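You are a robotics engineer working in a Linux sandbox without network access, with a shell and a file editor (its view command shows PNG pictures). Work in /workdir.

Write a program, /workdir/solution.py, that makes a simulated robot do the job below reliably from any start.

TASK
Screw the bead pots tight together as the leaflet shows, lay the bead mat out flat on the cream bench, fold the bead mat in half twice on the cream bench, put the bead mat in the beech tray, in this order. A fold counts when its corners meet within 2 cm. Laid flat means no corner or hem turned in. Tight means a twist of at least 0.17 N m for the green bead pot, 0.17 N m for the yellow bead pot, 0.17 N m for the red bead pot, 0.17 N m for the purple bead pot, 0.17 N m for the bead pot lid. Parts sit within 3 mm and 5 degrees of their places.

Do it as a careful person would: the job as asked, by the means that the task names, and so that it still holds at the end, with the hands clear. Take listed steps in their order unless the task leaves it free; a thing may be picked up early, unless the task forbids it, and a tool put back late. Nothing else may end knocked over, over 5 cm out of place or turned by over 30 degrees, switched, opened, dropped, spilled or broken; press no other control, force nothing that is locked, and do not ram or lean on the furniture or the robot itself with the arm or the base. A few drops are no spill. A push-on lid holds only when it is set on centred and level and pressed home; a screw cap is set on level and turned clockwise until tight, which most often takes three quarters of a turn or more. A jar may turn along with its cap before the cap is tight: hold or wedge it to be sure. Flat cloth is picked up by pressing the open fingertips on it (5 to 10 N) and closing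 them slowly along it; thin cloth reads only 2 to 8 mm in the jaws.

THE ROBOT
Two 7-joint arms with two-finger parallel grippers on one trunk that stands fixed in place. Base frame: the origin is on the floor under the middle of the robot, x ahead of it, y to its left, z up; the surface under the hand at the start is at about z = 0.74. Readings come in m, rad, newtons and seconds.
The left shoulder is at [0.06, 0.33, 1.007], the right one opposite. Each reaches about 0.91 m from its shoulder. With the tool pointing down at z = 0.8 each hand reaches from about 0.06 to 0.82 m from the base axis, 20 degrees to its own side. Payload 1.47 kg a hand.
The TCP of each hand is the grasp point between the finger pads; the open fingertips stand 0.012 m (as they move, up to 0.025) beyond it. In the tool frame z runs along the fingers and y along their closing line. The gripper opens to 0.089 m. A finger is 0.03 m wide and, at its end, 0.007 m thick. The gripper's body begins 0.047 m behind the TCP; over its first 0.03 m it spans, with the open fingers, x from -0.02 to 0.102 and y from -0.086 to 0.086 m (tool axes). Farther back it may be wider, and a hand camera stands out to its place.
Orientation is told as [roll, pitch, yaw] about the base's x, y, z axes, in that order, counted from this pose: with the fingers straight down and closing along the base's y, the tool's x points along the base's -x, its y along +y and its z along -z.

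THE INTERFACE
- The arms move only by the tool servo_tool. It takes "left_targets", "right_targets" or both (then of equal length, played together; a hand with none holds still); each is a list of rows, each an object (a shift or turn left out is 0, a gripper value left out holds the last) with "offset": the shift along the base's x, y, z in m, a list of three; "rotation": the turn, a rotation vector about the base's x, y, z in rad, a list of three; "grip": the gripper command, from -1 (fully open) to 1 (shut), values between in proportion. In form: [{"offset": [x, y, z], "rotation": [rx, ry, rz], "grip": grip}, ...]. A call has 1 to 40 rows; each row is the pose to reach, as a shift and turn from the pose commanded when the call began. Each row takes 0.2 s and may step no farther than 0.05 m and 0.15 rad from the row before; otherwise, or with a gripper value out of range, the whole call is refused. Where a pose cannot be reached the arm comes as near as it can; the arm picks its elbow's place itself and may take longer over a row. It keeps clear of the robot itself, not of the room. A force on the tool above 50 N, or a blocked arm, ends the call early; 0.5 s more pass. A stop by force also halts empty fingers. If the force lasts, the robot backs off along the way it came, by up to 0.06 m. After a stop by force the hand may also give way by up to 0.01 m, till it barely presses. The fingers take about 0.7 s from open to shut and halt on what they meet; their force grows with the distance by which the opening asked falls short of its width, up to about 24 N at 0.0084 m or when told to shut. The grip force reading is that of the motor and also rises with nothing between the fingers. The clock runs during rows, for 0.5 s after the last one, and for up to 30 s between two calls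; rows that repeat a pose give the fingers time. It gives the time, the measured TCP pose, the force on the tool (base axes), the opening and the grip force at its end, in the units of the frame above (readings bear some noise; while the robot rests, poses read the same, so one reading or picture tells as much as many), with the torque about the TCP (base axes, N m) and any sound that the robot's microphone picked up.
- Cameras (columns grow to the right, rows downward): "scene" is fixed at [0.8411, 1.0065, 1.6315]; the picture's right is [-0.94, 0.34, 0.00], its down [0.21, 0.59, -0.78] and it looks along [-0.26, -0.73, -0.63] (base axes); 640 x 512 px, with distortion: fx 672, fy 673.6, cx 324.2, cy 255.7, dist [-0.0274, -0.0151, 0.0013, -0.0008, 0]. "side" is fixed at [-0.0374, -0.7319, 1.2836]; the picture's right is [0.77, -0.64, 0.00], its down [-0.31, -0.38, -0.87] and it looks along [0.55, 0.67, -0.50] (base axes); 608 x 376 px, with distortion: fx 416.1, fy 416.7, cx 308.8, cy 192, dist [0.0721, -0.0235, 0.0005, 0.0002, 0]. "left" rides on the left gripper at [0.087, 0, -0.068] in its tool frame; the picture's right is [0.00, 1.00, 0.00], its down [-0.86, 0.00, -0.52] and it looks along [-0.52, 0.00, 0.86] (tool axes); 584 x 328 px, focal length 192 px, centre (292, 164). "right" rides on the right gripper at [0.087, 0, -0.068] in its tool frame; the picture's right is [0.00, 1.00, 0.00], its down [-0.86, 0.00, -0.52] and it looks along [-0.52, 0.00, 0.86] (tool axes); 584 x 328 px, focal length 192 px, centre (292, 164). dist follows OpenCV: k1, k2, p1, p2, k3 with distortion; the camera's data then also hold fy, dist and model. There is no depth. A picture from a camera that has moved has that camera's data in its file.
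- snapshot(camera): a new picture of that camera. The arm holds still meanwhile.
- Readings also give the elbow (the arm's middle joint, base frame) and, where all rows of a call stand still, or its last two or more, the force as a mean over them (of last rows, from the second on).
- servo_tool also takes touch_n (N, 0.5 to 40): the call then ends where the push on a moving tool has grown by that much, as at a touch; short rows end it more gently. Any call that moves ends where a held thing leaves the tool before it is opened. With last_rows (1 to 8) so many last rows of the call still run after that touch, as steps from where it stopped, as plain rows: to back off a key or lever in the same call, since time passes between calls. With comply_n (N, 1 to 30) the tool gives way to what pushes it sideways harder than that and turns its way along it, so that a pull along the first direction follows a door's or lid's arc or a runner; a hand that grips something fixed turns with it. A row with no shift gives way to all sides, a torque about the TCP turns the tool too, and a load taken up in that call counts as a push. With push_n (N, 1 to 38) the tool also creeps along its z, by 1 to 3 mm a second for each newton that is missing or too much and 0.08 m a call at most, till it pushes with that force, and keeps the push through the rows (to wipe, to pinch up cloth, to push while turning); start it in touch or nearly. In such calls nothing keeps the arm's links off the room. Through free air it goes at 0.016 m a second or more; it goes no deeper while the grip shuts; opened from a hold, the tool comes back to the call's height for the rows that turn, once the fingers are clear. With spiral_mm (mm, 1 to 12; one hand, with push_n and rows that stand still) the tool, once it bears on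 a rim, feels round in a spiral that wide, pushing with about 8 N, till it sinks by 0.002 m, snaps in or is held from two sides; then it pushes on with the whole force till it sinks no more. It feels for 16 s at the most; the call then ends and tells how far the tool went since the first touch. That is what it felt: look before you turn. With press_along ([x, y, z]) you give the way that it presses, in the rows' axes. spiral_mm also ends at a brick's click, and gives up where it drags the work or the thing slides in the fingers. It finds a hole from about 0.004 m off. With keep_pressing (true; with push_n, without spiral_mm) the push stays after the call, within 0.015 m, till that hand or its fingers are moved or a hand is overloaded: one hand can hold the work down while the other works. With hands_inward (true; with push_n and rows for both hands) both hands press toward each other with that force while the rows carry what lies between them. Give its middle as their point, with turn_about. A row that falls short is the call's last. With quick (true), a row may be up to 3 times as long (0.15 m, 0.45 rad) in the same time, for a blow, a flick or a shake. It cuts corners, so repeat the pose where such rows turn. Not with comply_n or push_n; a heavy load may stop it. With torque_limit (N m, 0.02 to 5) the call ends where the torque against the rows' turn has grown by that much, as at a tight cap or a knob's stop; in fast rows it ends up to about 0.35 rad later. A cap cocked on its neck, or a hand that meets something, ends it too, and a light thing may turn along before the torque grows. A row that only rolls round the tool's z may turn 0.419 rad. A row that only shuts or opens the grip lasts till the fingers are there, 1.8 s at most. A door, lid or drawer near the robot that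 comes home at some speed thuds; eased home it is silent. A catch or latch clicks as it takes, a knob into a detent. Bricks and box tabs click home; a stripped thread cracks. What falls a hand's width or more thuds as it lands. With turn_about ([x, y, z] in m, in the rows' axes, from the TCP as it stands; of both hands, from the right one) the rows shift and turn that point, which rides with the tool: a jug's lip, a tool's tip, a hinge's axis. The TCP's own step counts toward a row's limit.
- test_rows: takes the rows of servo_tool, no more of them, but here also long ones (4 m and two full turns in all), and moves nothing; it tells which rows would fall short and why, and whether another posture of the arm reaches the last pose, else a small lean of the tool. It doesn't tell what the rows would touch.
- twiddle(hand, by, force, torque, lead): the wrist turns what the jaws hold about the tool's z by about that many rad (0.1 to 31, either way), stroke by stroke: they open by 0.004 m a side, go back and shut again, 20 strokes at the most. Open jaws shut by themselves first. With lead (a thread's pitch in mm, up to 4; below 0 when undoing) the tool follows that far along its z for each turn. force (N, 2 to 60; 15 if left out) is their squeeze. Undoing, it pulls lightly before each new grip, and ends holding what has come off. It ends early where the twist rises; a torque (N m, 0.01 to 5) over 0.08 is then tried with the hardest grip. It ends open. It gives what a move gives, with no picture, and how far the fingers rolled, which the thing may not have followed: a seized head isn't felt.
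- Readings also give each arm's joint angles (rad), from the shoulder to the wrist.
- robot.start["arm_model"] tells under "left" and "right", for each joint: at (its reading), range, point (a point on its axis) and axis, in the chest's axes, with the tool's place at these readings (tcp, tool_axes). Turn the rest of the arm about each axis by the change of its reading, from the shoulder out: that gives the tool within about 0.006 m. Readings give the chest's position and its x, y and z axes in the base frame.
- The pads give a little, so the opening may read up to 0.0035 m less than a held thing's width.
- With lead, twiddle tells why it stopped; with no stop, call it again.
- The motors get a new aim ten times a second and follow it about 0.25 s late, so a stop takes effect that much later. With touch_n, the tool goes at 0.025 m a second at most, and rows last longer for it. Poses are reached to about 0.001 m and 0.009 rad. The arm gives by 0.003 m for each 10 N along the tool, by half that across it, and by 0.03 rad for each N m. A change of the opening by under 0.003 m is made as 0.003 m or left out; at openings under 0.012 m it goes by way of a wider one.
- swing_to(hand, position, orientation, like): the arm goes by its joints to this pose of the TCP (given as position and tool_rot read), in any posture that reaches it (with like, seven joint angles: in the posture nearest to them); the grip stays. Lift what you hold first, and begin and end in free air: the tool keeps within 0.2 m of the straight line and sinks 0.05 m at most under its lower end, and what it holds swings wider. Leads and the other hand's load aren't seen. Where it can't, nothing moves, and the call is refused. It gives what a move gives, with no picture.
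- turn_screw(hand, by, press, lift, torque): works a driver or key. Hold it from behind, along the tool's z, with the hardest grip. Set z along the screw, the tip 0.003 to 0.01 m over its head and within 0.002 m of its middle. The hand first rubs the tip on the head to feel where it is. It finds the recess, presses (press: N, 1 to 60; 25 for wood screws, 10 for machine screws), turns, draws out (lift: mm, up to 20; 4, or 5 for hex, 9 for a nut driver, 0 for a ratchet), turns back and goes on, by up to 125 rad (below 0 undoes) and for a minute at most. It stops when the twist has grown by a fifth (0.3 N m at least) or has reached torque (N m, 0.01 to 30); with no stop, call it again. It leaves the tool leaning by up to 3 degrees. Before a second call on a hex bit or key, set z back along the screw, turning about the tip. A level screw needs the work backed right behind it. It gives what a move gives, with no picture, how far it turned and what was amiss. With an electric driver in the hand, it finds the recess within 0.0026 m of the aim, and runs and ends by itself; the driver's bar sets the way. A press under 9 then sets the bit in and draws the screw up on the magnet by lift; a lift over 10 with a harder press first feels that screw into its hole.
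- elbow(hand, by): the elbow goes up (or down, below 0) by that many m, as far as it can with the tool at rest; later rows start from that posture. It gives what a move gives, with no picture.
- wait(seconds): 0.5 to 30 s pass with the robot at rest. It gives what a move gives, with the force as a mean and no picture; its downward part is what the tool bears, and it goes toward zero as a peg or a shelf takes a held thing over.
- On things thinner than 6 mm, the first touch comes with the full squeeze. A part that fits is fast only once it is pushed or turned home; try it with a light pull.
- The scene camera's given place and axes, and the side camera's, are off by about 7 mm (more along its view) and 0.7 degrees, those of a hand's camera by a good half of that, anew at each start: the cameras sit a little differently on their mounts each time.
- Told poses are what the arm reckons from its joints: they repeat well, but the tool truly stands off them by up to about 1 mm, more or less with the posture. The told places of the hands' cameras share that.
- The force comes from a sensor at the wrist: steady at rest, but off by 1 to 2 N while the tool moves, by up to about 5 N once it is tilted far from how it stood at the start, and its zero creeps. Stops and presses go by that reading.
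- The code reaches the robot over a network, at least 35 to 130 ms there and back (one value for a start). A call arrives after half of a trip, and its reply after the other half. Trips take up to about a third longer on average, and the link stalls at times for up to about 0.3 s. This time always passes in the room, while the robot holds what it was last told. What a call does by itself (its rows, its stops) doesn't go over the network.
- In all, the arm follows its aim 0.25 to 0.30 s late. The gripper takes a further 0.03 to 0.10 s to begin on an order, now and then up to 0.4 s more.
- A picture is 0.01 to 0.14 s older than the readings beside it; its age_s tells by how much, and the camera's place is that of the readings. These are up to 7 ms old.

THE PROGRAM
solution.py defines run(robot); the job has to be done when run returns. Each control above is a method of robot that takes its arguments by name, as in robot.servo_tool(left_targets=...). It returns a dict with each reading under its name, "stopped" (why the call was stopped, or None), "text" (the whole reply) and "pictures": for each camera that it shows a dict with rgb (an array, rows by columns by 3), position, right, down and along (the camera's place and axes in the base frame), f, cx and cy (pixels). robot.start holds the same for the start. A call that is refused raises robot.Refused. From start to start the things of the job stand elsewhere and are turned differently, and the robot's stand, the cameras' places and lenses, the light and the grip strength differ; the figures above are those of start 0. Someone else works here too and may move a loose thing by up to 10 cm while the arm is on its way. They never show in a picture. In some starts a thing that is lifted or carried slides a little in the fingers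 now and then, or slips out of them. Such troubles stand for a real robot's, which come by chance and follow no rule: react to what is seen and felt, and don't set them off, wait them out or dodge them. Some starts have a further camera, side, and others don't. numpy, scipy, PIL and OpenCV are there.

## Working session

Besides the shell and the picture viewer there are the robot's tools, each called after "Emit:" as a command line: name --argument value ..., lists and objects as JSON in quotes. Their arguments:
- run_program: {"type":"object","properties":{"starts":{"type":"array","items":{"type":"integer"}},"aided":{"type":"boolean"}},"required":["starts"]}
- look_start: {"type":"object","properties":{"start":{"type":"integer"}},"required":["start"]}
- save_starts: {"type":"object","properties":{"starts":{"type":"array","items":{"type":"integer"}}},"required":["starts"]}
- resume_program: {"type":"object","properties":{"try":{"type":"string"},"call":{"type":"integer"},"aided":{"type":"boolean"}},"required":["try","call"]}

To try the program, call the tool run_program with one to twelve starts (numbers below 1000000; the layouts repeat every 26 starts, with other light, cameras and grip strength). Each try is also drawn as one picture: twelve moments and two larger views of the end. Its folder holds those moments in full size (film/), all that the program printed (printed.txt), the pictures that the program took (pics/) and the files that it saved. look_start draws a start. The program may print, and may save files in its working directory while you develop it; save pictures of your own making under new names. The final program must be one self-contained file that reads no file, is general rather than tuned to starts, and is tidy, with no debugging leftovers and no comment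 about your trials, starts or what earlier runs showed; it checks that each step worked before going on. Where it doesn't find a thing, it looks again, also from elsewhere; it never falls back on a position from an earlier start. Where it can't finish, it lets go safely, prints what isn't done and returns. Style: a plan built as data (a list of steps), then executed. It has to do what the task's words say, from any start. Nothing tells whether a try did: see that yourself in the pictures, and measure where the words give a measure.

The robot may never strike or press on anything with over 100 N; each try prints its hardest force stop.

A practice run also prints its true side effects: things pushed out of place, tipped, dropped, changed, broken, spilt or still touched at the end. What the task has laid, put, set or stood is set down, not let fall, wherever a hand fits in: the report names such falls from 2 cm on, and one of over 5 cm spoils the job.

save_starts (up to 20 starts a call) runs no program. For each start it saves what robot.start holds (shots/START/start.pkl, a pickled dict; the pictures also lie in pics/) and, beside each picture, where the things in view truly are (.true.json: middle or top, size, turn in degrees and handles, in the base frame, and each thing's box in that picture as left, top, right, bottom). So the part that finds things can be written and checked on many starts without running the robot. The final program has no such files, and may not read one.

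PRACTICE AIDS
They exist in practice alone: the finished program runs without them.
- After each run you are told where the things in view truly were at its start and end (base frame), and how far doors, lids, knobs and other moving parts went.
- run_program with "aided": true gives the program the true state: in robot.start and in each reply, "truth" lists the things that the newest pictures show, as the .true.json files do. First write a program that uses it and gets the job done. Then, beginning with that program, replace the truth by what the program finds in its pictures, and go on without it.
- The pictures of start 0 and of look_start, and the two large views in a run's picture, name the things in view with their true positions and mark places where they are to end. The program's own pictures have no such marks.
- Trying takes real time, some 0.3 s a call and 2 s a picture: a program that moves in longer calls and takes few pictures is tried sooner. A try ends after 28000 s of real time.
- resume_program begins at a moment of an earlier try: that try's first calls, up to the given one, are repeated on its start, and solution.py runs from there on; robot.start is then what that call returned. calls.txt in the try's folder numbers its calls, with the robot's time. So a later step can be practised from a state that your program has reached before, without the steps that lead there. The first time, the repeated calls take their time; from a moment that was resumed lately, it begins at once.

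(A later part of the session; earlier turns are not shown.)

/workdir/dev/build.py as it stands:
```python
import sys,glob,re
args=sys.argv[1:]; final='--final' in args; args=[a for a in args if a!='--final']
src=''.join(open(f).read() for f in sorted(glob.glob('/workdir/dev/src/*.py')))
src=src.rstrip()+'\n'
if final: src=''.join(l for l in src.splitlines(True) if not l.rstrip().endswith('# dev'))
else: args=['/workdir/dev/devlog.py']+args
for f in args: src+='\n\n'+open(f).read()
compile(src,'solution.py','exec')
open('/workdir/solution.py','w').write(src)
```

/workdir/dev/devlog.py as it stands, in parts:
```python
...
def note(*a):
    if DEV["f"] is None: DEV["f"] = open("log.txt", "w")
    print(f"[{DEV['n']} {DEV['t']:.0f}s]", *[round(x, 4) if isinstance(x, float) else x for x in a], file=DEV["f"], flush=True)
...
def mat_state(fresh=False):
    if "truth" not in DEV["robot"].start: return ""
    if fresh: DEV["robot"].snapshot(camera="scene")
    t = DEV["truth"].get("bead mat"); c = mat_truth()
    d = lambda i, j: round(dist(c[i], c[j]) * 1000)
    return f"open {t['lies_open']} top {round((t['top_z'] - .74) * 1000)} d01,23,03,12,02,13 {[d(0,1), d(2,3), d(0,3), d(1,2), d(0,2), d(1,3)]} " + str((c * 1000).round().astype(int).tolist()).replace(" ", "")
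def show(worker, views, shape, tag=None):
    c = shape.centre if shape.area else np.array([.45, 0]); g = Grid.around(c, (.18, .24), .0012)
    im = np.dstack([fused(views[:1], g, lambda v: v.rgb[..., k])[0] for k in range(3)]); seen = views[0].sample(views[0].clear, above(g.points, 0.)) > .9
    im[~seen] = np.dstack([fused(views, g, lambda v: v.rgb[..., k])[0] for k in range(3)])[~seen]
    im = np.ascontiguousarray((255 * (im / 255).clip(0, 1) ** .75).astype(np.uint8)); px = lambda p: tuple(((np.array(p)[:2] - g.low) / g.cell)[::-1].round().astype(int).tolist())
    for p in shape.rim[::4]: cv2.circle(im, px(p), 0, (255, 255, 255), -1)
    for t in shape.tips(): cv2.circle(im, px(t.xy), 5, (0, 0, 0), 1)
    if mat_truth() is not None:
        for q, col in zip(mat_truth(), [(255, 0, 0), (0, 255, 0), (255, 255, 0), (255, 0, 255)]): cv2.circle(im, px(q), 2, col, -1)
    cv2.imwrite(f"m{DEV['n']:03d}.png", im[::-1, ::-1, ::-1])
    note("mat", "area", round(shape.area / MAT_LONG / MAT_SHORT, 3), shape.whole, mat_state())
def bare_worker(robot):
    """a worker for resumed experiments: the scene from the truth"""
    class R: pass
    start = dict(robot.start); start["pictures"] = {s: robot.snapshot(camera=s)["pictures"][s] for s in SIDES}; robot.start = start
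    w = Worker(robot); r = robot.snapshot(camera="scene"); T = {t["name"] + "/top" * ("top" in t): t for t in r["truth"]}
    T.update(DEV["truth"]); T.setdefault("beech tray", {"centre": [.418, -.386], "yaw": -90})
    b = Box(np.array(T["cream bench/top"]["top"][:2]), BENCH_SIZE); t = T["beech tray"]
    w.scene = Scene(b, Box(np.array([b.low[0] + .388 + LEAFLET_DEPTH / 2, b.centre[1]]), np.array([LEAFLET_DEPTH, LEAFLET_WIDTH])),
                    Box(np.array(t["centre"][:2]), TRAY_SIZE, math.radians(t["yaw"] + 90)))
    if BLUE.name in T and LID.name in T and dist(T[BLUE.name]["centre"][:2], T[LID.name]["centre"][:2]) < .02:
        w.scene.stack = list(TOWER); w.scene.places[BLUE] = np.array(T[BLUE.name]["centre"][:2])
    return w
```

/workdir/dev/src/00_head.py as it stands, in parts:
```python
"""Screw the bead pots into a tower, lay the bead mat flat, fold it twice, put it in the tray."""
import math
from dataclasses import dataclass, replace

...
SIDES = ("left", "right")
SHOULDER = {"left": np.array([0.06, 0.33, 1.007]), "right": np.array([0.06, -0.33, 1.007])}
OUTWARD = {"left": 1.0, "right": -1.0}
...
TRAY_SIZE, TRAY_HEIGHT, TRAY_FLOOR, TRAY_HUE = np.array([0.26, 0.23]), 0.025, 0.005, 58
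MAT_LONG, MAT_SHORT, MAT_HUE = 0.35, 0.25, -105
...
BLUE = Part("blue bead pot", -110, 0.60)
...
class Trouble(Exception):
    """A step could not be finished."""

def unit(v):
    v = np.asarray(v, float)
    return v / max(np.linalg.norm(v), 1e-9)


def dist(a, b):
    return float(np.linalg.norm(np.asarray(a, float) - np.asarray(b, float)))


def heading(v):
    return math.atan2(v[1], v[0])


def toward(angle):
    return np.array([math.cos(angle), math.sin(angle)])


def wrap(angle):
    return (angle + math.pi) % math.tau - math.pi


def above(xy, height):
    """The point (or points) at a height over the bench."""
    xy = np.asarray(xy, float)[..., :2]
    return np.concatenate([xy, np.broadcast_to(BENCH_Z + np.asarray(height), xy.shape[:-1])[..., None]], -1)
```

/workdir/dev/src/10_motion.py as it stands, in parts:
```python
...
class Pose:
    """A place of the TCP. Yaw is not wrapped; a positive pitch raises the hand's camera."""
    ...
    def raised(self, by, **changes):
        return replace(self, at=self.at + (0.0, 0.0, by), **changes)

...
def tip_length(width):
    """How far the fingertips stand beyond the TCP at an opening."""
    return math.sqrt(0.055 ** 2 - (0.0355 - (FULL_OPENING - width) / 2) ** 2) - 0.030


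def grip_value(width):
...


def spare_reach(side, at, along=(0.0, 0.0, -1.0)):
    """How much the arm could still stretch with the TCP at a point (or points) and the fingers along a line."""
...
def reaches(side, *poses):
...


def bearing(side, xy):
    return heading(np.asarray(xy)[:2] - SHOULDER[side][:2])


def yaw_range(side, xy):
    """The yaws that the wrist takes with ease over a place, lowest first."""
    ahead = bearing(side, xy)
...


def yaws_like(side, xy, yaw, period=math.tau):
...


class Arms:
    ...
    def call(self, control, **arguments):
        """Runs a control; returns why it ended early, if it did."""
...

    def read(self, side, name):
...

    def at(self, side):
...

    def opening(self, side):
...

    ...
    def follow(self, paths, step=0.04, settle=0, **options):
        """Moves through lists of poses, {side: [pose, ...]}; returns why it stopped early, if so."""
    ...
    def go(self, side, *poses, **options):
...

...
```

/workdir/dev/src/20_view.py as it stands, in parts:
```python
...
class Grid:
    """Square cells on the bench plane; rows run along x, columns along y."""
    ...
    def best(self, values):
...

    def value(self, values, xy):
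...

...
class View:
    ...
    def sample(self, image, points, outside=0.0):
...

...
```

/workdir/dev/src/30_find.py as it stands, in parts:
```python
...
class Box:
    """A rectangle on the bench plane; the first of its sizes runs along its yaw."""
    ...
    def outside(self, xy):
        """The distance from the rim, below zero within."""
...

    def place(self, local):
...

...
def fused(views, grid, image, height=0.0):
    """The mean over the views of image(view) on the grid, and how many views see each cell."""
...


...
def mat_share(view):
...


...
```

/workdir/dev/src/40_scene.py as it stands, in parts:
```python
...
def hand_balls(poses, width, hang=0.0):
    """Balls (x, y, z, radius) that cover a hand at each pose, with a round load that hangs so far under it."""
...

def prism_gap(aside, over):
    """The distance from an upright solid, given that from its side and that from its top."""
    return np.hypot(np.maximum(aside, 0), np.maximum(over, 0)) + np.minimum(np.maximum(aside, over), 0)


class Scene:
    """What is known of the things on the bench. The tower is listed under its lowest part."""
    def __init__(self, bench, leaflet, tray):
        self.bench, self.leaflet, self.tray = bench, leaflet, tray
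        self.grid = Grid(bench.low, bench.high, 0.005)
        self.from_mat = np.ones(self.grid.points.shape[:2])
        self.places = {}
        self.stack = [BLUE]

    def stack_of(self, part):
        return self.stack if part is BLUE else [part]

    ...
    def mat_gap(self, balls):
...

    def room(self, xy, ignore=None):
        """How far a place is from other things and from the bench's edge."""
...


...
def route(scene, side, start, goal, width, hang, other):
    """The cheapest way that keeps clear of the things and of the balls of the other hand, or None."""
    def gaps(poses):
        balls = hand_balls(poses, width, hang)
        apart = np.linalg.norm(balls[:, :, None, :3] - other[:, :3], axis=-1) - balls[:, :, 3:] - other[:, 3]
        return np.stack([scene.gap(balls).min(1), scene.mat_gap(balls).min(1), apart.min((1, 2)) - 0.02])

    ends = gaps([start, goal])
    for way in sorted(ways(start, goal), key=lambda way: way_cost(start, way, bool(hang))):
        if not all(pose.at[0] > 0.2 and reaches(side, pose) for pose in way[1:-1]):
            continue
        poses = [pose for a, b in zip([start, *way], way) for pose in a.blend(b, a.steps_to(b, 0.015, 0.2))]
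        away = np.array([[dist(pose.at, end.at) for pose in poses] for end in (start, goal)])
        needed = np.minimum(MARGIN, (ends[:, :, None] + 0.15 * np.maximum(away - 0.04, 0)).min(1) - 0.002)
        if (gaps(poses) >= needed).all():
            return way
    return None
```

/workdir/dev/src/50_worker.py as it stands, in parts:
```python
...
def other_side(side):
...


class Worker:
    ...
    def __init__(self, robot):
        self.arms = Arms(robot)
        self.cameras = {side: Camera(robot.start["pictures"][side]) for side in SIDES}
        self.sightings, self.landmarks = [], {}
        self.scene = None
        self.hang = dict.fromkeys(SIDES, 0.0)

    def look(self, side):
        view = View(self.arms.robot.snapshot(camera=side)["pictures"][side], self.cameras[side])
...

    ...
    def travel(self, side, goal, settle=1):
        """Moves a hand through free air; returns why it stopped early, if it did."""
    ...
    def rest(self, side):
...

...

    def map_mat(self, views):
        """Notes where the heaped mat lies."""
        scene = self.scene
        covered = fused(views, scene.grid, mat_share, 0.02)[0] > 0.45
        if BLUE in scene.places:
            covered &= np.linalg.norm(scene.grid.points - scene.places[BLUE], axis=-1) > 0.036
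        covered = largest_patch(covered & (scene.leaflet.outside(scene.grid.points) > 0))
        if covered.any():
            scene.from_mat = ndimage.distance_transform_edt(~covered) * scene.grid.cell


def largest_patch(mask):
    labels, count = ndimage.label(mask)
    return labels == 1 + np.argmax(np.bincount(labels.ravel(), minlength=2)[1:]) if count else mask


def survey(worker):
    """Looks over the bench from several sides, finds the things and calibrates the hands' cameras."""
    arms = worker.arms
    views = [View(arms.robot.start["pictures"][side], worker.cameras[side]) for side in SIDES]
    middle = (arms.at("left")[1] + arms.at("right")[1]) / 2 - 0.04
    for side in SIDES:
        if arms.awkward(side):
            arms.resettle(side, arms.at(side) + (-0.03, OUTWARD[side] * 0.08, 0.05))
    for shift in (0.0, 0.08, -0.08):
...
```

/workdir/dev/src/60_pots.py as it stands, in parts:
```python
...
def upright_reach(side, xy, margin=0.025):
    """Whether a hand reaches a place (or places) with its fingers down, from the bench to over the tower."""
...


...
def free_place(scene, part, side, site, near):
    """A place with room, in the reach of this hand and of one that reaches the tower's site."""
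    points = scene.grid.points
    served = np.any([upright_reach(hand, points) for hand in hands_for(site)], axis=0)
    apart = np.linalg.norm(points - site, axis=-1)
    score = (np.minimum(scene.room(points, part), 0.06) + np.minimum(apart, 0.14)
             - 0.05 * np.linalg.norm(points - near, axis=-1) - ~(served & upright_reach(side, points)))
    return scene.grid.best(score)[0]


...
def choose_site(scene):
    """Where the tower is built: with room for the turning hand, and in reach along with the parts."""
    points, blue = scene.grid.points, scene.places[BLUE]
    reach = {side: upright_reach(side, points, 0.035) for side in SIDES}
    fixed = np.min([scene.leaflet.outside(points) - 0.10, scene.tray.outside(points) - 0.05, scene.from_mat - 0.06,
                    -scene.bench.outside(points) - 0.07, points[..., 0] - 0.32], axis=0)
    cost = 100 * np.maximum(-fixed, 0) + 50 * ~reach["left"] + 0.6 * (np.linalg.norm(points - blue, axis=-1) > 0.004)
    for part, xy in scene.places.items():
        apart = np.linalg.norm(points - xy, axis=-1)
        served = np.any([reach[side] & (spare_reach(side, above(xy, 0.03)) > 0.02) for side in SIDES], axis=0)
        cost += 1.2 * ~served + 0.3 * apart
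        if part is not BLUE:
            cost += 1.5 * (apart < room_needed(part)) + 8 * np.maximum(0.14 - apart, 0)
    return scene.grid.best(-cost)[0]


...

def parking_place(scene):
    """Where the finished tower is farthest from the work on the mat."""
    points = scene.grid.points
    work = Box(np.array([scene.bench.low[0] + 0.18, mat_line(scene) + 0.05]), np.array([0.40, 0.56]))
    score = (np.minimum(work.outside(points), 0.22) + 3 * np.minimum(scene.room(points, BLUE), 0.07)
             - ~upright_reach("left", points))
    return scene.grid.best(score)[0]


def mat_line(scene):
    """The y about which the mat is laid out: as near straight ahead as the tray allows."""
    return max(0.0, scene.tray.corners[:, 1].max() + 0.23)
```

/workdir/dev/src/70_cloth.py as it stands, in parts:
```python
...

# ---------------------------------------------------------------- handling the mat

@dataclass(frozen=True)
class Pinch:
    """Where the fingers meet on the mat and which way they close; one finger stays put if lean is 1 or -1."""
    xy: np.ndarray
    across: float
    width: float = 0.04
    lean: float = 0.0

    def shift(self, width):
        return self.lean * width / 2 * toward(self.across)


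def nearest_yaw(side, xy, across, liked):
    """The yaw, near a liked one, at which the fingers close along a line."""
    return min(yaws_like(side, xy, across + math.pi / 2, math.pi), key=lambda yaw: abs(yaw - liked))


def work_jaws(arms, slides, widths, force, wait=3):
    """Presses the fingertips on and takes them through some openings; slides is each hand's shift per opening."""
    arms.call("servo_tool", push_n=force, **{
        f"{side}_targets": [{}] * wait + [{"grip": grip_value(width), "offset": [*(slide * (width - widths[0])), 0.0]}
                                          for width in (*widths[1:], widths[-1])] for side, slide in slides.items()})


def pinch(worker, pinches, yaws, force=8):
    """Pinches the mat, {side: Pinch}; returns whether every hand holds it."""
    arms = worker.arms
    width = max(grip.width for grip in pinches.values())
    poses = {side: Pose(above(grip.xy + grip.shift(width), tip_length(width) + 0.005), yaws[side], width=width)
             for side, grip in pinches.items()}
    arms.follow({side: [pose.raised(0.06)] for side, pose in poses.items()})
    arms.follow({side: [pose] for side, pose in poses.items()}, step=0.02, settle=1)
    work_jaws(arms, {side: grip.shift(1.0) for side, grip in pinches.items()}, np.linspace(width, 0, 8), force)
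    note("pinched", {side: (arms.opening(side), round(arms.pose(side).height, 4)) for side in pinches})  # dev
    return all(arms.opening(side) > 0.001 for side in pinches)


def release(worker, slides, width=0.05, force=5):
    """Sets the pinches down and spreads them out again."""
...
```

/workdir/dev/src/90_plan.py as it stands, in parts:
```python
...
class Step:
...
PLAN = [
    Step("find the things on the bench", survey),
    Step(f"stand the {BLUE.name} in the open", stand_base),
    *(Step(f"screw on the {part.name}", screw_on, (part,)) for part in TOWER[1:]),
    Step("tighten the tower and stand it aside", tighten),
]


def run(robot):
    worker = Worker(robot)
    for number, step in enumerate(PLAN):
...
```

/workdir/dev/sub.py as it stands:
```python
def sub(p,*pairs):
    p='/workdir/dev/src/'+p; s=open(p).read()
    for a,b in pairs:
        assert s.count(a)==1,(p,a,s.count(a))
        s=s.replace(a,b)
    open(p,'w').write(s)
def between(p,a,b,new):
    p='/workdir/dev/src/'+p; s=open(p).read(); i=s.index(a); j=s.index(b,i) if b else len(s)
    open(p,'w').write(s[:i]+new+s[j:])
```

View /workdir/view/s.png

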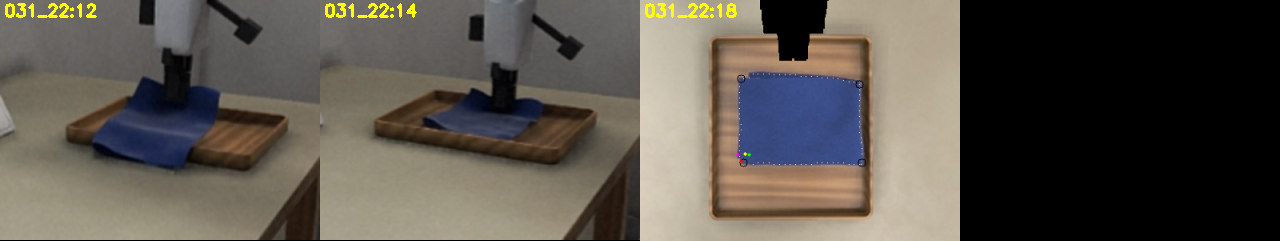

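```bash
cd /workdir/dev; python3 - <<'E'
from sub import *
# ---- outline of the mat moves to the finding part
s=open('src/70_cloth.py').read()
open('src/35_shape.py','w').write('''# ---------------------------------------------------------------- the mat's outline

@dataclass(frozen=True)
class Tip:
    """A corner of the mat's outline, with the two ways in which the outline leaves it."""
    xy: np.ndarray
    arms: np.ndarray

    @property
    def inward(self):
        return unit(self.arms.sum(0))

    @property
    def angle(self):
        return math.acos(np.clip(self.arms[0] @ self.arms[1], -1, 1))

    def arms_toward(self, xy):
        """The arms, that one first which points more nearly at a place."""
        return self.arms[np.argsort(-self.arms @ (xy - self.xy))]


class Shape:
    """The mat's outline on the bench, from the cells that it covers in every view."""

    def __init__(self, views, grid, height=0.002):
        points = above(grid.points, height)
        share = np.min([np.where(view.sample(view.clear, points) > 0.99, view.sample(mat_share(view), points), np.inf)
                        for view in views], axis=0)
        self.grid, self.unseen = grid, np.isinf(share)
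        covered = cv2.GaussianBlur(np.where(self.unseen, 0, share).astype(np.float32), (0, 0), 0.7) > 0.5
        self.mask = ndimage.binary_fill_holes(largest_patch(covered))
        self.share = self.mask.sum() * grid.cell ** 2 / (MAT_LONG * MAT_SHORT)
        contours = cv2.findContours(self.mask.astype(np.uint8), cv2.RETR_EXTERNAL, cv2.CHAIN_APPROX_NONE)[0]
        self.rim = grid.place(contours[0][:, 0, ::-1]) if contours else np.zeros((1, 2))

    @property
    def found(self):
        return self.share > 0.1

    @property
    def whole(self):
        """Whether the views show the mat and all of its rim."""
        return self.found and (ndimage.binary_dilation(self.mask, iterations=2) & self.unseen).sum() < 12

    @property
    def centre(self):
        return self.grid.points[self.mask].mean(0)

    @property
    def box(self):
        """The least rectangle about the outline; its longer side comes first and points to the left."""
        centre, size, degrees = cv2.minAreaRect(self.rim.astype(np.float32))
        return Box(np.array(centre), np.sort(size)[::-1], math.radians(degrees + 90 * (size[1] > size[0])) % math.pi)

    @property
    def corners(self):
        """The outermost points toward the box's corners: near left, near right, far right and far left."""
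        local = self.box.local(self.rim)
        return self.rim[[np.argmax(local @ signs) for signs in ((1, 1), (-1, 1), (-1, -1), (1, -1))]]

    @property
    def sides(self):
        """The lengths between the corners: near, right, far and left."""
        return np.linalg.norm(self.corners - np.roll(self.corners, -1, 0), axis=1)

    @property
    def dents(self):
        """How far the outline strays from the straight lines between its corners."""
        quad = self.corners.astype(np.float32)
        return max(abs(cv2.pointPolygonTest(quad, tuple(point), True)) for point in self.rim)

    def tips(self, span=0.03, widest=2.3):
        """The outline's corners, the sharpest first."""
        count = round(span / self.grid.cell / 1.1)
        ahead, behind = (np.roll(self.rim, shift, 0) - self.rim for shift in (-count, count))
        angles = (np.arctan2(*behind.T[::-1]) - np.arctan2(*ahead.T[::-1])) % math.tau
        if cv2.contourArea(self.rim.astype(np.float32), oriented=True) < 0:
            angles = math.tau - angles
        angles = ndimage.gaussian_filter1d(angles, 1.0, mode="wrap")
        sharpest = (angles == ndimage.minimum_filter1d(angles, 2 * count - 1, mode="wrap")) & (angles < widest)
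        return [Tip(self.rim[i], np.array([unit(ahead[i]), unit(behind[i])]))
                for i in sorted(np.flatnonzero(sharpest), key=lambda i: angles[i])]


def largest_patch(mask):
    labels, count = ndimage.label(mask)
    return labels == 1 + np.argmax(np.bincount(labels.ravel(), minlength=2)[1:]) if count else mask


''')
between('50_worker.py','def largest_patch','def survey','')
between('50_worker.py','    def map_mat','def survey','''    def map_mat(self, views):
        """Notes where the heaped mat lies."""
        scene = self.scene
        covered = fused(views, scene.grid, mat_share, 0.02)[0] > 0.45
        if BLUE in scene.places:
            covered &= np.linalg.norm(scene.grid.points - scene.places[BLUE], axis=-1) > 0.036
        scene.note_mat(largest_patch(covered & (scene.leaflet.outside(scene.grid.points) > 0)))


''')
sub('40_scene.py',('''        self.places = {}
''','''        self.mat_at = bench.centre - (0.1, 0.0)
        self.places = {}
'''),('''    def stack_of(self''','''    def note_mat(self, covered):
        if covered.any():
            self.from_mat = ndimage.distance_transform_edt(~covered) * self.grid.cell
            self.mat_at = self.grid.points[covered].mean(0)

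    def stack_of(self'''))
sub('10_motion.py',('''def bearing(side, xy):''','''def leaned(side, pose):
    """An upright pose, with the fingers leaning away from the shoulder as far as the reach demands."""
    ahead = toward(bearing(side, pose.at) - pose.yaw)
    for lean in np.sin(np.arange(0.0, 1.1, 0.05)):
        roll = math.asin(lean * ahead[1])
        leaning = replace(pose, roll=roll, pitch=-math.asin(lean * ahead[0] / math.cos(roll)))
        if reaches(side, leaning):
            break
    return leaning


def bearing(side, xy):'''))
sub('00_head.py',('''def unit(v):''','''class Setback(Trouble):
    """The mat slipped or came to lie badly, so that some of the work has to be done again."""


def unit(v):'''))
open('src/70_cloth.py','w').write('''# ---------------------------------------------------------------- handling the mat

PINCHED, DRAG_HEIGHT = 0.001, 0.031
ALONG_X, ALONG_Y = np.eye(2)


@dataclass(frozen=True)
class Pinch:
    """Where the fingers meet and which way they open; if it is one-sided, only the finger ahead moves."""
    xy: np.ndarray
    across: np.ndarray
    width: float = 0.04
    one_sided: bool = False

    @property
    def slide(self):
        """The hand's shift for each unit by which the jaws open."""
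        return self.across / 2 * self.one_sided


def bring_hands(worker, poses):
    """Brings one or both hands to their poses through free air; a hand that is in the way goes first."""
    arms = worker.arms
    for side in sorted(poses, key=lambda side: -dist(poses[side].at, arms.at(other_side(side)))):
        other = other_side(side)
        if dist(poses[side].at[:2], arms.at(other)[:2]) < 0.2 and not pinching(worker, other) and (
                other not in poses or dist(poses[other].at, arms.at(other)) > 0.01):
            worker.rest(other)
        worker.travel(side, poses[side], settle=0)


def look_down(worker, spots):
    """Views of the bench from above, {side: place to look at}."""
    poses = {}
    for side, xy in spots.items():
        pose = Pose(above((max(xy[0] + 0.07, 0.42), xy[1]), 0.25), 0.0, 0.4, 0.0)
        while not reaches(side, pose):
            pose = pose.over(pose.at[:2] + 0.02 * unit(SHOULDER[side][:2] - pose.at[:2]), pitch=pose.pitch * 0.85)
        poses[side] = replace(pose, yaw=float(np.clip(0.0, *yaw_range(side, pose.at))))
    bring_hands(worker, poses)
    worker.arms.follow({side: [pose] for side, pose in poses.items()}, settle=1)
    return [worker.look(side) for side in spots]


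def outline_of_mat(worker, views, height=0.002):
    scene = worker.scene
    shape = Shape(views, Grid(scene.bench.low - 0.04, scene.bench.high - (0.06, 0.0), 0.002), height)
    if shape.found:
        scene.note_mat(shape.grid.value(shape.mask, scene.grid.points) > 0.5)
    show(worker, views, shape)  # dev
    return shape


def see_mat(worker, height=0.002):
    """Looks at the mat with both hands empty, from more places till all of it is seen."""
    scene, views = worker.scene, []
    for forward, aside in ((0.0, 0.0), (-0.06, 0.06), (0.05, -0.06), (0.0, 0.35), (0.0, -0.35)):
        x, y = scene.mat_at + (forward, aside)
        sides = [side for side in SIDES if OUTWARD[side] * y > -0.22]
        views += look_down(worker, {side: (x, y + OUTWARD[side] * 0.13 * (len(sides) - 1)) for side in sides})
        shape = outline_of_mat(worker, views, height)
        if shape.whole:
            break
    if not shape.found:
        raise Trouble("the bead mat is nowhere to be seen")
    return shape


def pinching(worker, side):
    return side in worker.pinches and worker.arms.opening(side) > PINCHED


def touch_poses(worker, spots, width):
    """Poses with the fingertips just over the bench, {side: (place, way in which the jaws open)}, that have room."""
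    def options(side, xy, across):
        yaws = yaws_like(side, xy, heading(across) + math.pi / 2, math.pi)
        return [leaned(side, Pose(above(xy, tip_length(width) + 0.004), yaw, width=width)) for yaw in yaws]

    def cost(poses):
        balls = {side: hand_balls([pose], width)[0] for side, pose in poses.items()}
        gap = min(worker.scene.gap(own[own[:, 3] > 0.01]).min() for own in balls.values())
        balls = {side: balls.get(side, worker.balls(side)) for side in SIDES}
        return (100 * max(0.02 - gap, 0) + 100 * max(0.04 - apart(*balls.values()).min(), 0)
                + 0.1 * sum(abs(pose.yaw - OUTWARD[side] * 1.2) for side, pose in poses.items()))

    choices = itertools.product(*(options(side, *spot) for side, spot in spots.items()))
    return min((dict(zip(spots, poses)) for poses in choices), key=cost)


def touch_down(worker, poses, floor=0.0):
    bring_hands(worker, {side: pose.raised(0.07) for side, pose in poses.items()})
    worker.arms.follow({side: [pose.raised(floor)] for side, pose in poses.items()}, step=0.02, settle=1)


def work_jaws(arms, slides, widths, force):
    """Presses the fingertips on and takes the jaws through some openings, while each hand slides along."""
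    arms.call("servo_tool", push_n=force, **{
        f"{side}_targets": [{}] * 4 + [{"grip": grip_value(width), "offset": [*(slide * (width - widths[0])), 0.0]}
                                       for width in (*widths[1:], widths[-1])] for side, slide in slides.items()})


def pinch(worker, pinches, force=8, floor=0.0):
    """Pinches the mat, {side: Pinch}; a hand that comes up empty tries once more, wider and harder."""
    arms = worker.arms
    for wider in (0.0, 0.015):
        empty = {side: grip for side, grip in pinches.items() if not pinching(worker, side)}
        if empty:
            width = max(grip.width for grip in empty.values()) + wider
            touch_down(worker, touch_poses(worker, {side: (grip.xy + grip.slide * width, grip.across)
                                                    for side, grip in empty.items()}, width), floor)
            work_jaws(arms, {side: grip.slide for side, grip in empty.items()}, np.linspace(width, 0, 8),
                      force + 2 * bool(wider))
            worker.pinches.update(empty)
            arms.follow({side: [arms.pose(side).raised(0.012)] for side in empty}, step=0.012)
            note("pinched", {side: (arms.opening(side), round(arms.pose(side).height, 4)) for side in empty})  # dev
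    if not all(pinching(worker, side) for side in pinches):
        raise Setback("the bead mat could not be pinched")


def move_mat(worker, paths, step=0.03, settle=0):
    """Takes the pinching hands through lists of poses."""
    stopped = worker.arms.follow({side: [leaned(side, replace(pose, width=None)) for pose in poses]
                                  for side, poses in paths.items()}, step=step, settle=settle)
    if stopped not in (None, "out of reach") or not all(pinching(worker, side) for side in paths):
        raise Setback("the bead mat slipped from the fingers")


def turned_yaw(side, xy, yaw):
    """The yaw in the wrist's range that is the same as a yaw, or nearest to it."""
    low, high = yaw_range(side, xy)
    return float(np.clip((low + high) / 2 + wrap(yaw - (low + high) / 2), low - 0.15, high + 0.15))


def hang_by_one(worker, side, xy, height, turn):
    """Lifts the mat with one hand and lets it hang over a place, turned by an angle."""
    pose = worker.arms.pose(side)
    lifted = pose.over(pose.at, height)
    move_mat(worker, {side: [lifted, lifted.over(xy, yaw=turned_yaw(side, xy, pose.yaw + turn))]}, settle=3)


def hang_by_two(worker, xy, height, slack):
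    """Lifts the mat with both hands and hangs it across the robot's front; taut, if it has any slack."""
    arms = worker.arms
    poses = {side: arms.pose(side) for side in SIDES}
    line = (poses["left"].at - poses["right"].at)[:2]
    turn, span = wrap(math.pi / 2 - heading(line)), np.linalg.norm(line) - 0.01 * bool(slack)

    def hanging(span):
        places = {side: xy + OUTWARD[side] * span / 2 * ALONG_Y for side in SIDES}
        return {side: [Pose(above(place, height), poses[side].yaw + turn)] for side, place in places.items()}

    def pull():
        return arms.read("right", "ft_force")[1] - arms.read("left", "ft_force")[1]

    move_mat(worker, {side: [poses[side].over(poses[side].at, height * 0.8), *path]
                      for side, path in hanging(span).items()}, settle=3)
    loose = pull()
    for more in np.arange(0.008, slack, 0.008):
        move_mat(worker, hanging(span + more), settle=2)
        note("stretch", round(span + more, 3), round(pull() - loose, 2))  # dev
        if pull() - loose > 1.2:
            break


def lay_down(worker, way, run):
    """Lowers the hanging mat while moving along a way, so that it trails behind the hands."""
    poses = {side: worker.arms.pose(side) for side in worker.pinches}
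    note("hung", mat_state(True))  # dev
    move_mat(worker, {side: [pose.over(pose.at[:2] + way * (run - 0.04), DRAG_HEIGHT + 0.008),
                             pose.over(pose.at[:2] + way * run, DRAG_HEIGHT)]
                      for side, pose in poses.items()}, step=0.025, settle=1)
    worker.scene.mat_at = np.mean([pose.at[:2] for pose in poses.values()], 0) + way * run * 0.55
    note("laid", mat_state(True))  # dev


def spread_out(worker, sides):
    """Lets go by opening the fingertips on the bench, which draws the pleat out again."""
    arms, slides = worker.arms, {}
    for side in sides:
        across = toward(arms.pose(side).yaw + math.pi / 2)
        outward = np.sign(across @ (arms.at(side) - arms.at(other_side(side)))[:2])
        slides[side] = outward * across / 2 * worker.pinches.pop(side).one_sided
    arms.follow({side: [arms.pose(side).over(arms.at(side), tip_length(0) + 0.003)] for side in sides}, step=0.01)
    work_jaws(arms, slides, np.linspace(0, 0.05, 7), 5)
    arms.follow({side: [arms.pose(side).raised(0.08)] for side in sides}, step=0.03)


def slip_off(worker, way, wipe):
    """Lets go of a fold; the trailing finger stays where it is, then wipes the pleat over."""
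    arms, width = worker.arms, 0.027
    rows = [{"grip": grip_value(width * share), "offset": [*(way * width / 2 * share), 0.0]} for share in (0.33, 0.66, 1, 1)]
    rows += [{"offset": [*(way * (width / 2 + wipe * share)), rise]}
             for share, rise in ((0.33, 0.002), (0.66, 0.004), (1, 0.008), (1, 0.04), (1, 0.075))]
    arms.call("servo_tool", **{f"{side}_targets": rows for side in worker.pinches})
    worker.pinches.clear()


def abandon_mat(worker):
    """Lowers what the hands still hold of the mat, lets go and lifts them clear."""
    arms = worker.arms
    for side in [side for side in SIDES if pinching(worker, side)]:
        aside = arms.at(side)[:2] + OUTWARD[side] * 0.2 * arms.pose(side).height * ALONG_Y
        arms.go(side, leaned(side, arms.pose(side).over(aside, 0.05)), step=0.025, touch_n=10)
        arms.grip(side, 0.04)
    worker.pinches.clear()
    for side in SIDES:
        if arms.pose(side).height < 0.12:
            arms.go(side, arms.pose(side).over(arms.at(side), 0.12))


def stroke(worker, strokes):
    """Presses the shut fingertips on the mat and draws them along, {side: (start, shift)}."""
    arms = worker.arms
    touch_down(worker, touch_poses(worker, strokes, 0.0), -0.002)
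    arms.call("servo_tool", push_n=4, **{
        f"{side}_targets": [{}] * 5 + [{"offset": [*(share * shift), 0.0]} for share in np.linspace(0, 1, 7)]
        for side, (_, shift) in strokes.items()})
    arms.follow({side: [arms.pose(side).raised(0.07)] for side in strokes}, step=0.03)


''')
open('src/80_mat.py','w').write('''# ---------------------------------------------------------------- laying the mat flat

MAT_DIAGONAL = math.hypot(MAT_LONG, MAT_SHORT)
NEAR_HEM, FAR_HEM = 0.06, 0.31


def square_to(way):
    return np.array([-way[1], way[0]])


def tip_pinch(xy, inward):
    return Pinch(xy + 0.028 * inward, square_to(inward), 0.05)


def hem_pinch(tip, partner):
    """A pinch by a corner that closes along the hem which leads to another corner."""
    along, other = tip.arms_toward(partner)
    inward = square_to(along) * np.sign(square_to(along) @ other)
    return Pinch(tip.xy + 0.046 * along + 0.018 * inward, -along, 0.04, one_sided=True)


def loose_tip(worker, shape):
    """The tip of a heap that is most likely a corner of the mat and that the left hand can get at."""
    scene = worker.scene

    def merit(tip):
        inside = tip.xy + 0.028 * tip.inward
        cramped = max(0.06 - scene.gap(np.array([*above(inside, 0.02), 0.0])), 0, scene.bench.outside(inside) + 0.02)
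        return (dist(tip.xy, shape.centre) - 0.04 * max(tip.angle - 1.6, 0) - 3 * cramped
                + 3 * min(spare_reach("left", above(inside, 0.03)), 0))

    return max(shape.tips(widest=math.pi), key=merit)


def trail_out(worker, tip):
    """Hangs the mat by a tip and trails it out to the left; returns the outline of its far end."""
    arms, scene = worker.arms, worker.scene
    end = np.array([scene.bench.low[0] + 0.14, min(scene.bench.high[1] - 0.07, mat_line(scene) + 0.36)])
    worker.rest("right")
    pinch(worker, {"left": tip_pinch(tip.xy, tip.inward)})
    hang_by_one(worker, "left", end - 0.46 * ALONG_Y, MAT_DIAGONAL + 0.015, -math.pi / 2 - heading(tip.inward))
    lay_down(worker, ALONG_Y, 0.46)
    shape = outline_of_mat(worker, look_down(worker, {"right": end - 0.38 * ALONG_Y}))
    if not shape.found:
        raise Setback("the bead mat's far end is not to be seen")
    return max(shape.tips(widest=math.pi), key=lambda far: dist(far.xy, arms.at("left")[:2]))


def unfurl(worker, shape):
    """Finds a diagonal by letting the mat hang, and from that a long hem, by which it lays the mat out."""
    arms, scene = worker.arms, worker.scene
    tip = loose_tip(worker, shape)
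    for _ in range(3):
        tip = trail_out(worker, tip)
        note("kite", dist(tip.xy, arms.at("left")[:2]), tip.angle)  # dev
        if dist(tip.xy, arms.at("left")[:2]) > MAT_DIAGONAL - 0.065:
            break
        spread_out(worker, ["left"])
    else:
        return
    pinch(worker, {"right": tip_pinch(tip.xy, unit(tip.inward + unit(arms.at("left")[:2] - tip.xy)))})
    hang_by_two(worker, np.array([scene.bench.low[0] + 0.32, mat_line(scene) + 0.02]), 0.26, 0.07)
    lay_down(worker, -ALONG_X, 0.25)
    spread_out(worker, ["right"])
    held = arms.at("left")[:2]
    expected = held + (MAT_LONG - 0.03) * unit((MAT_SHORT, -MAT_LONG))
    shape = outline_of_mat(worker, look_down(worker, {"right": expected - (0.03, 0.03)}))
    tips = [tip for tip in shape.tips(widest=2.1) if dist(tip.xy, expected) < 0.1] if shape.found else []
    if not tips:
        raise Setback("no corner of the bead mat lies free")
    pinch(worker, {"right": hem_pinch(min(tips, key=lambda tip: dist(tip.xy, expected)), held)})
    lay_by_hem(worker, ALONG_X)


def lay_by_hem(worker, way):
    """Lays the mat out, with the hem that the hands hold leading the way."""
    scene = worker.scene
    start, end = (0.0, FAR_HEM - 0.015) if way[0] > 0 else (0.335, NEAR_HEM + 0.005)
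    hang_by_two(worker, np.array([scene.bench.low[0] + start, mat_line(scene)]), MAT_SHORT + 0.035, 0.09)
    lay_down(worker, way, abs(end - start))
    spread_out(worker, SIDES)


def free_hem(shape):
    """Two corners, the left one first, with a long hem lying straight between them; or None."""
    def flaw(pair):
        bends = [math.acos(min(tip.arms_toward(other.xy)[0] @ unit(other.xy - tip.xy), 1)) for tip, other in (pair, pair[::-1])]
        return (sum(bends) + sum(abs(tip.angle - math.pi / 2) for tip in pair)
                + 25 * abs(dist(pair[0].xy, pair[1].xy) - MAT_LONG + 0.005))

    pair = min(itertools.combinations(shape.tips(), 2), key=flaw, default=None)
    note("hem", pair and flaw(pair))  # dev
    return sorted(pair, key=lambda tip: -tip.xy[1]) if pair and flaw(pair) < 1.7 else None


def lay_again(worker, shape, hem):
    left, right = hem
    pinch(worker, {"left": hem_pinch(left, right.xy), "right": hem_pinch(right, left.xy)})
    lay_by_hem(worker, ALONG_X * np.sign(square_to(left.xy - right.xy) @ (shape.centre - right.xy)))


def smooth(worker, shape, far):
    """Draws the two corners of the near or the far hem apart."""
    left, right = shape.corners[[3, 2] if far else [0, 1]]
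    strokes = {}
    for side, corner, other in (("left", left, right), ("right", right, left)):
        outward = unit(corner - shape.centre)
        strokes[side] = corner - 0.022 * outward, 0.035 * unit(unit(corner - other) + 0.5 * outward)
    stroke(worker, strokes)


def lies_flat(scene, shape):
    """Whether the outline is the whole mat's, with no corner or hem missing from it, and is on the bench."""
    short = np.tile((MAT_LONG, MAT_SHORT), 2) - shape.sides
    note("flat?", round(shape.share, 3), (short * 1000).round(), round(shape.dents * 1000))  # dev
    return shape.share > 0.95 and short.max() < 0.013 and shape.dents < 0.009 and scene.bench.outside(shape.rim).max() < 0


def lay_flat(worker):
    """Works on the mat, by the gentlest means that its outline allows, till it lies flat."""
    strokes, far, fresh = 0, True, False
    for _ in range(24):
        shape = see_mat(worker)
        if lies_flat(worker.scene, shape):
            return
        try:
            if shape.share > 0.78 and strokes < 4 and worker.scene.bench.outside(shape.corners).max() < 0:
                far = not far if strokes else shape.sides[2] < shape.sides[0]
                strokes += 1
                smooth(worker, shape, far)
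            elif (fresh or shape.share > 0.6) and (hem := free_hem(shape)):
                strokes, fresh = 0, False
                lay_again(worker, shape, hem)
            else:
                strokes, fresh = 0, True
                unfurl(worker, shape)
        except Setback as setback:
            note("setback", setback)  # dev
            abandon_mat(worker)
    raise Trouble("the bead mat would not lie flat")


# ---------------------------------------------------------------- folding the mat and putting it away

def folded_to(shape, size):
    """Whether an outline is that of a neat packet of this size; layers that miss each other make it larger."""
    over = shape.box.size - size
    note("folded?", (over * 1000).round(1), round(shape.share, 3), round(shape.dents * 1000))  # dev
    return True


def fold_lengthwise(worker):
    """Lifts the mat by its middle line, so that the halves hang together, and lays it down again."""
    scene = worker.scene
    near_left, near_right, far_right, far_left = see_mat(worker).corners
    ends = {"left": (near_left + far_left) / 2, "right": (near_right + far_right) / 2}
    along = unit(ends["left"] - ends["right"])
    pinch(worker, {side: Pinch(end - 0.02 * OUTWARD[side] * along + 0.003 * square_to(along), square_to(along))
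                   for side, end in ends.items()})
    hang_by_two(worker, np.array([scene.bench.low[0] + 0.05, mat_line(scene)]), MAT_SHORT / 2 + 0.035, 0.0)
    lay_down(worker, ALONG_X, 0.21)
    slip_off(worker, ALONG_X, 0.02)
    if not folded_to(see_mat(worker), (MAT_LONG, MAT_SHORT / 2)):
        raise Setback("the corners of the first fold do not meet")


def fold_across(worker):
    """Lifts the strip by its middle and lays it down with the fold toward the tray."""
    scene = worker.scene
    strip = see_mat(worker).box
    end = np.array([np.clip(scene.tray.centre[0], *scene.bench.low[0] + np.array([0.13, 0.25])), mat_line(scene) - 0.08])
    worker.rest("right")
    pinch(worker, {"left": Pinch(strip.place((0.005, 0.0)), toward(strip.yaw), 0.06)}, force=9)
    hang_by_one(worker, "left", end + 0.3 * ALONG_Y, MAT_LONG / 2 + 0.035, math.pi / 2 - strip.yaw)
    lay_down(worker, -ALONG_Y, 0.3)
    slip_off(worker, -ALONG_Y, 0.015)
    if not folded_to(see_mat(worker), (MAT_LONG / 2, MAT_SHORT / 2)):
        raise Setback("the corners of the second fold do not meet")


def put_in_tray(worker):
    """Draws the packet by its fold over the tray's rim, so that its layers trail together."""
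    arms, tray = worker.arms, worker.scene.tray
    packet = see_mat(worker).box
    ways = [(toward(tray.yaw + turn * math.pi / 2), tray.size[turn % 2]) for turn in range(4)]
    way, length = min(ways, key=lambda option: option[0][1])
    spine = packet.place((0.012 - packet.size[0] / 2, 0.0))
    end = tray.centre + way * min(MAT_LONG / 4 - 0.006, length / 2 - 0.035)
    worker.rest("left")
    pinch(worker, {"right": Pinch(spine, toward(packet.yaw), 0.05)})
    pose = arms.pose("right")
    over = pose.over(end, yaw=pose.yaw + wrap(heading(-way) - packet.yaw))
    move_mat(worker, {"right": [pose.over(spine - 0.04 * toward(packet.yaw), 0.09), over.over(end - 0.2 * way, 0.09),
                                over.over(end - 0.1 * way, 0.09), over.over(end - 0.02 * way, 0.045),
                                over.over(end, DRAG_HEIGHT + TRAY_FLOOR)]}, step=0.018, settle=1)
    arms.grip("right", 0.025)
    worker.pinches.clear()
    arms.go("right", arms.pose("right").raised(0.08), step=0.02)
    worker.scene.mat_at = tray.centre
    shape = see_mat(worker, TRAY_FLOOR + 0.004)
    note("in tray", tray.outside(shape.rim).max())  # dev
    folded_to(shape, (MAT_LONG / 2, MAT_SHORT / 2))


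''')
sub('00_head.py',("import math\n","import itertools\nimport math\n"))
sub('50_worker.py',("        self.hang = dict.fromkeys(SIDES, 0.0)\n","        self.hang = dict.fromkeys(SIDES, 0.0)\n        self.pinches = {}\n"))
sub('40_scene.py',('''        apart = np.linalg.norm(balls[:, :, None, :3] - other[:, :3], axis=-1) - balls[:, :, 3:] - other[:, 3]
        return np.stack([scene.gap(balls).min(1), scene.mat_gap(balls).min(1), apart.min((1, 2)) - 0.02])
''','''        return np.stack([scene.gap(balls).min(1), scene.mat_gap(balls).min(1), apart(balls, other).min((1, 2)) - 0.02])
'''),('''def prism_gap(''','''def apart(balls, others):
    """The gap between each ball of one set and each of another."""
    return np.linalg.norm(balls[..., None, :3] - others[:, :3], axis=-1) - balls[..., 3:] - others[:, 3]


def prism_gap('''))
s=open('src/60_pots.py').read().replace('apart = np','away = np').replace('np.minimum(apart,','np.minimum(away,').replace('0.3 * apart','0.3 * away').replace('(apart < room','(away < room').replace('0.14 - apart','0.14 - away'); open('src/60_pots.py','w').write(s)
between('60_pots.py','def parking_place','def mat_line','''def parking_place(scene):
    """Where the finished tower is farthest from the work on the mat."""
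    points, near, line = scene.grid.points, scene.bench.low[0], mat_line(scene)
    work = [Box(np.array([near + 0.18, line - 0.2]), np.array([0.40, 0.84])),
            Box(np.array([near + 0.1, line + 0.2]), np.array([0.26, 0.44]))]
    score = (np.min([np.minimum(box.outside(points), 0.22) for box in work] + [scene.from_mat], axis=0)
             + 3 * np.minimum(scene.room(points, BLUE), 0.06) - ~upright_reach("left", points))
    return scene.grid.best(score)[0]


''')
sub('90_plan.py',('''    Step("tighten the tower and stand it aside", tighten),
''','''    Step("tighten the tower and stand it aside", tighten),
    Step("lay the bead mat out flat", lay_flat),
    Step("fold the bead mat once", fold_lengthwise),
    Step("fold the bead mat again", fold_across),
    Step("put the bead mat in the tray", put_in_tray),
'''))
s=open('devlog.py').read().replace('shape.centre if shape.area else','shape.centre if shape.found else').replace('round(shape.area / MAT_LONG / MAT_SHORT, 3)','round(shape.share, 3)')
s=s.replace('''    w.scene = Scene(b, Box''','''    w.scene = Scene(b, Box''').replace("    return w\n","    w.scene.mat_at = np.array(T['bead mat']['centre'][:2])\n    return w\n")
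open('devlog.py','w').write(s)
E
cat > x/full.py <<'E'
def MAIN(robot):
    w = bare_worker(robot)
    for step in PLAN[[s.action for s in PLAN].index(lay_flat):]:
        note("STEP", step.words); step.action(w, *step.arguments)
E
python3 build.py x/full.py; tail -2 ../runs/026_start3/calls.txt; tail -3 ../runs/026_start3/log.txt | cut -c1-200
```

```text
254 302.9 s snapshot
255 302.9 s snapshot
[249 292s] travel left [([0.515, -0.13, 1.018], np.float64(5.3)), ([0.515, -0.13, 1.018], np.float64(5.3)), ([0.515, -0.13, 1.018], np.float64(5.3)), ([0.455, 0.35, 1.018], np.float64(5.3)), ([0.455, 
[250 299s]    travel end [0.0632 0.369  1.3018] [ 0.651 -0.209 -0.681  2.393 -0.168  0.929  2.243]
[255 303s] END B[453,352,16]/0 26:63 26:192 26:59 26:82 17:32 top[0, 0]/0 cpu 8.4562
```

```bash
cd /workdir/dev; python3 build.py
```

```text
(no output)
```

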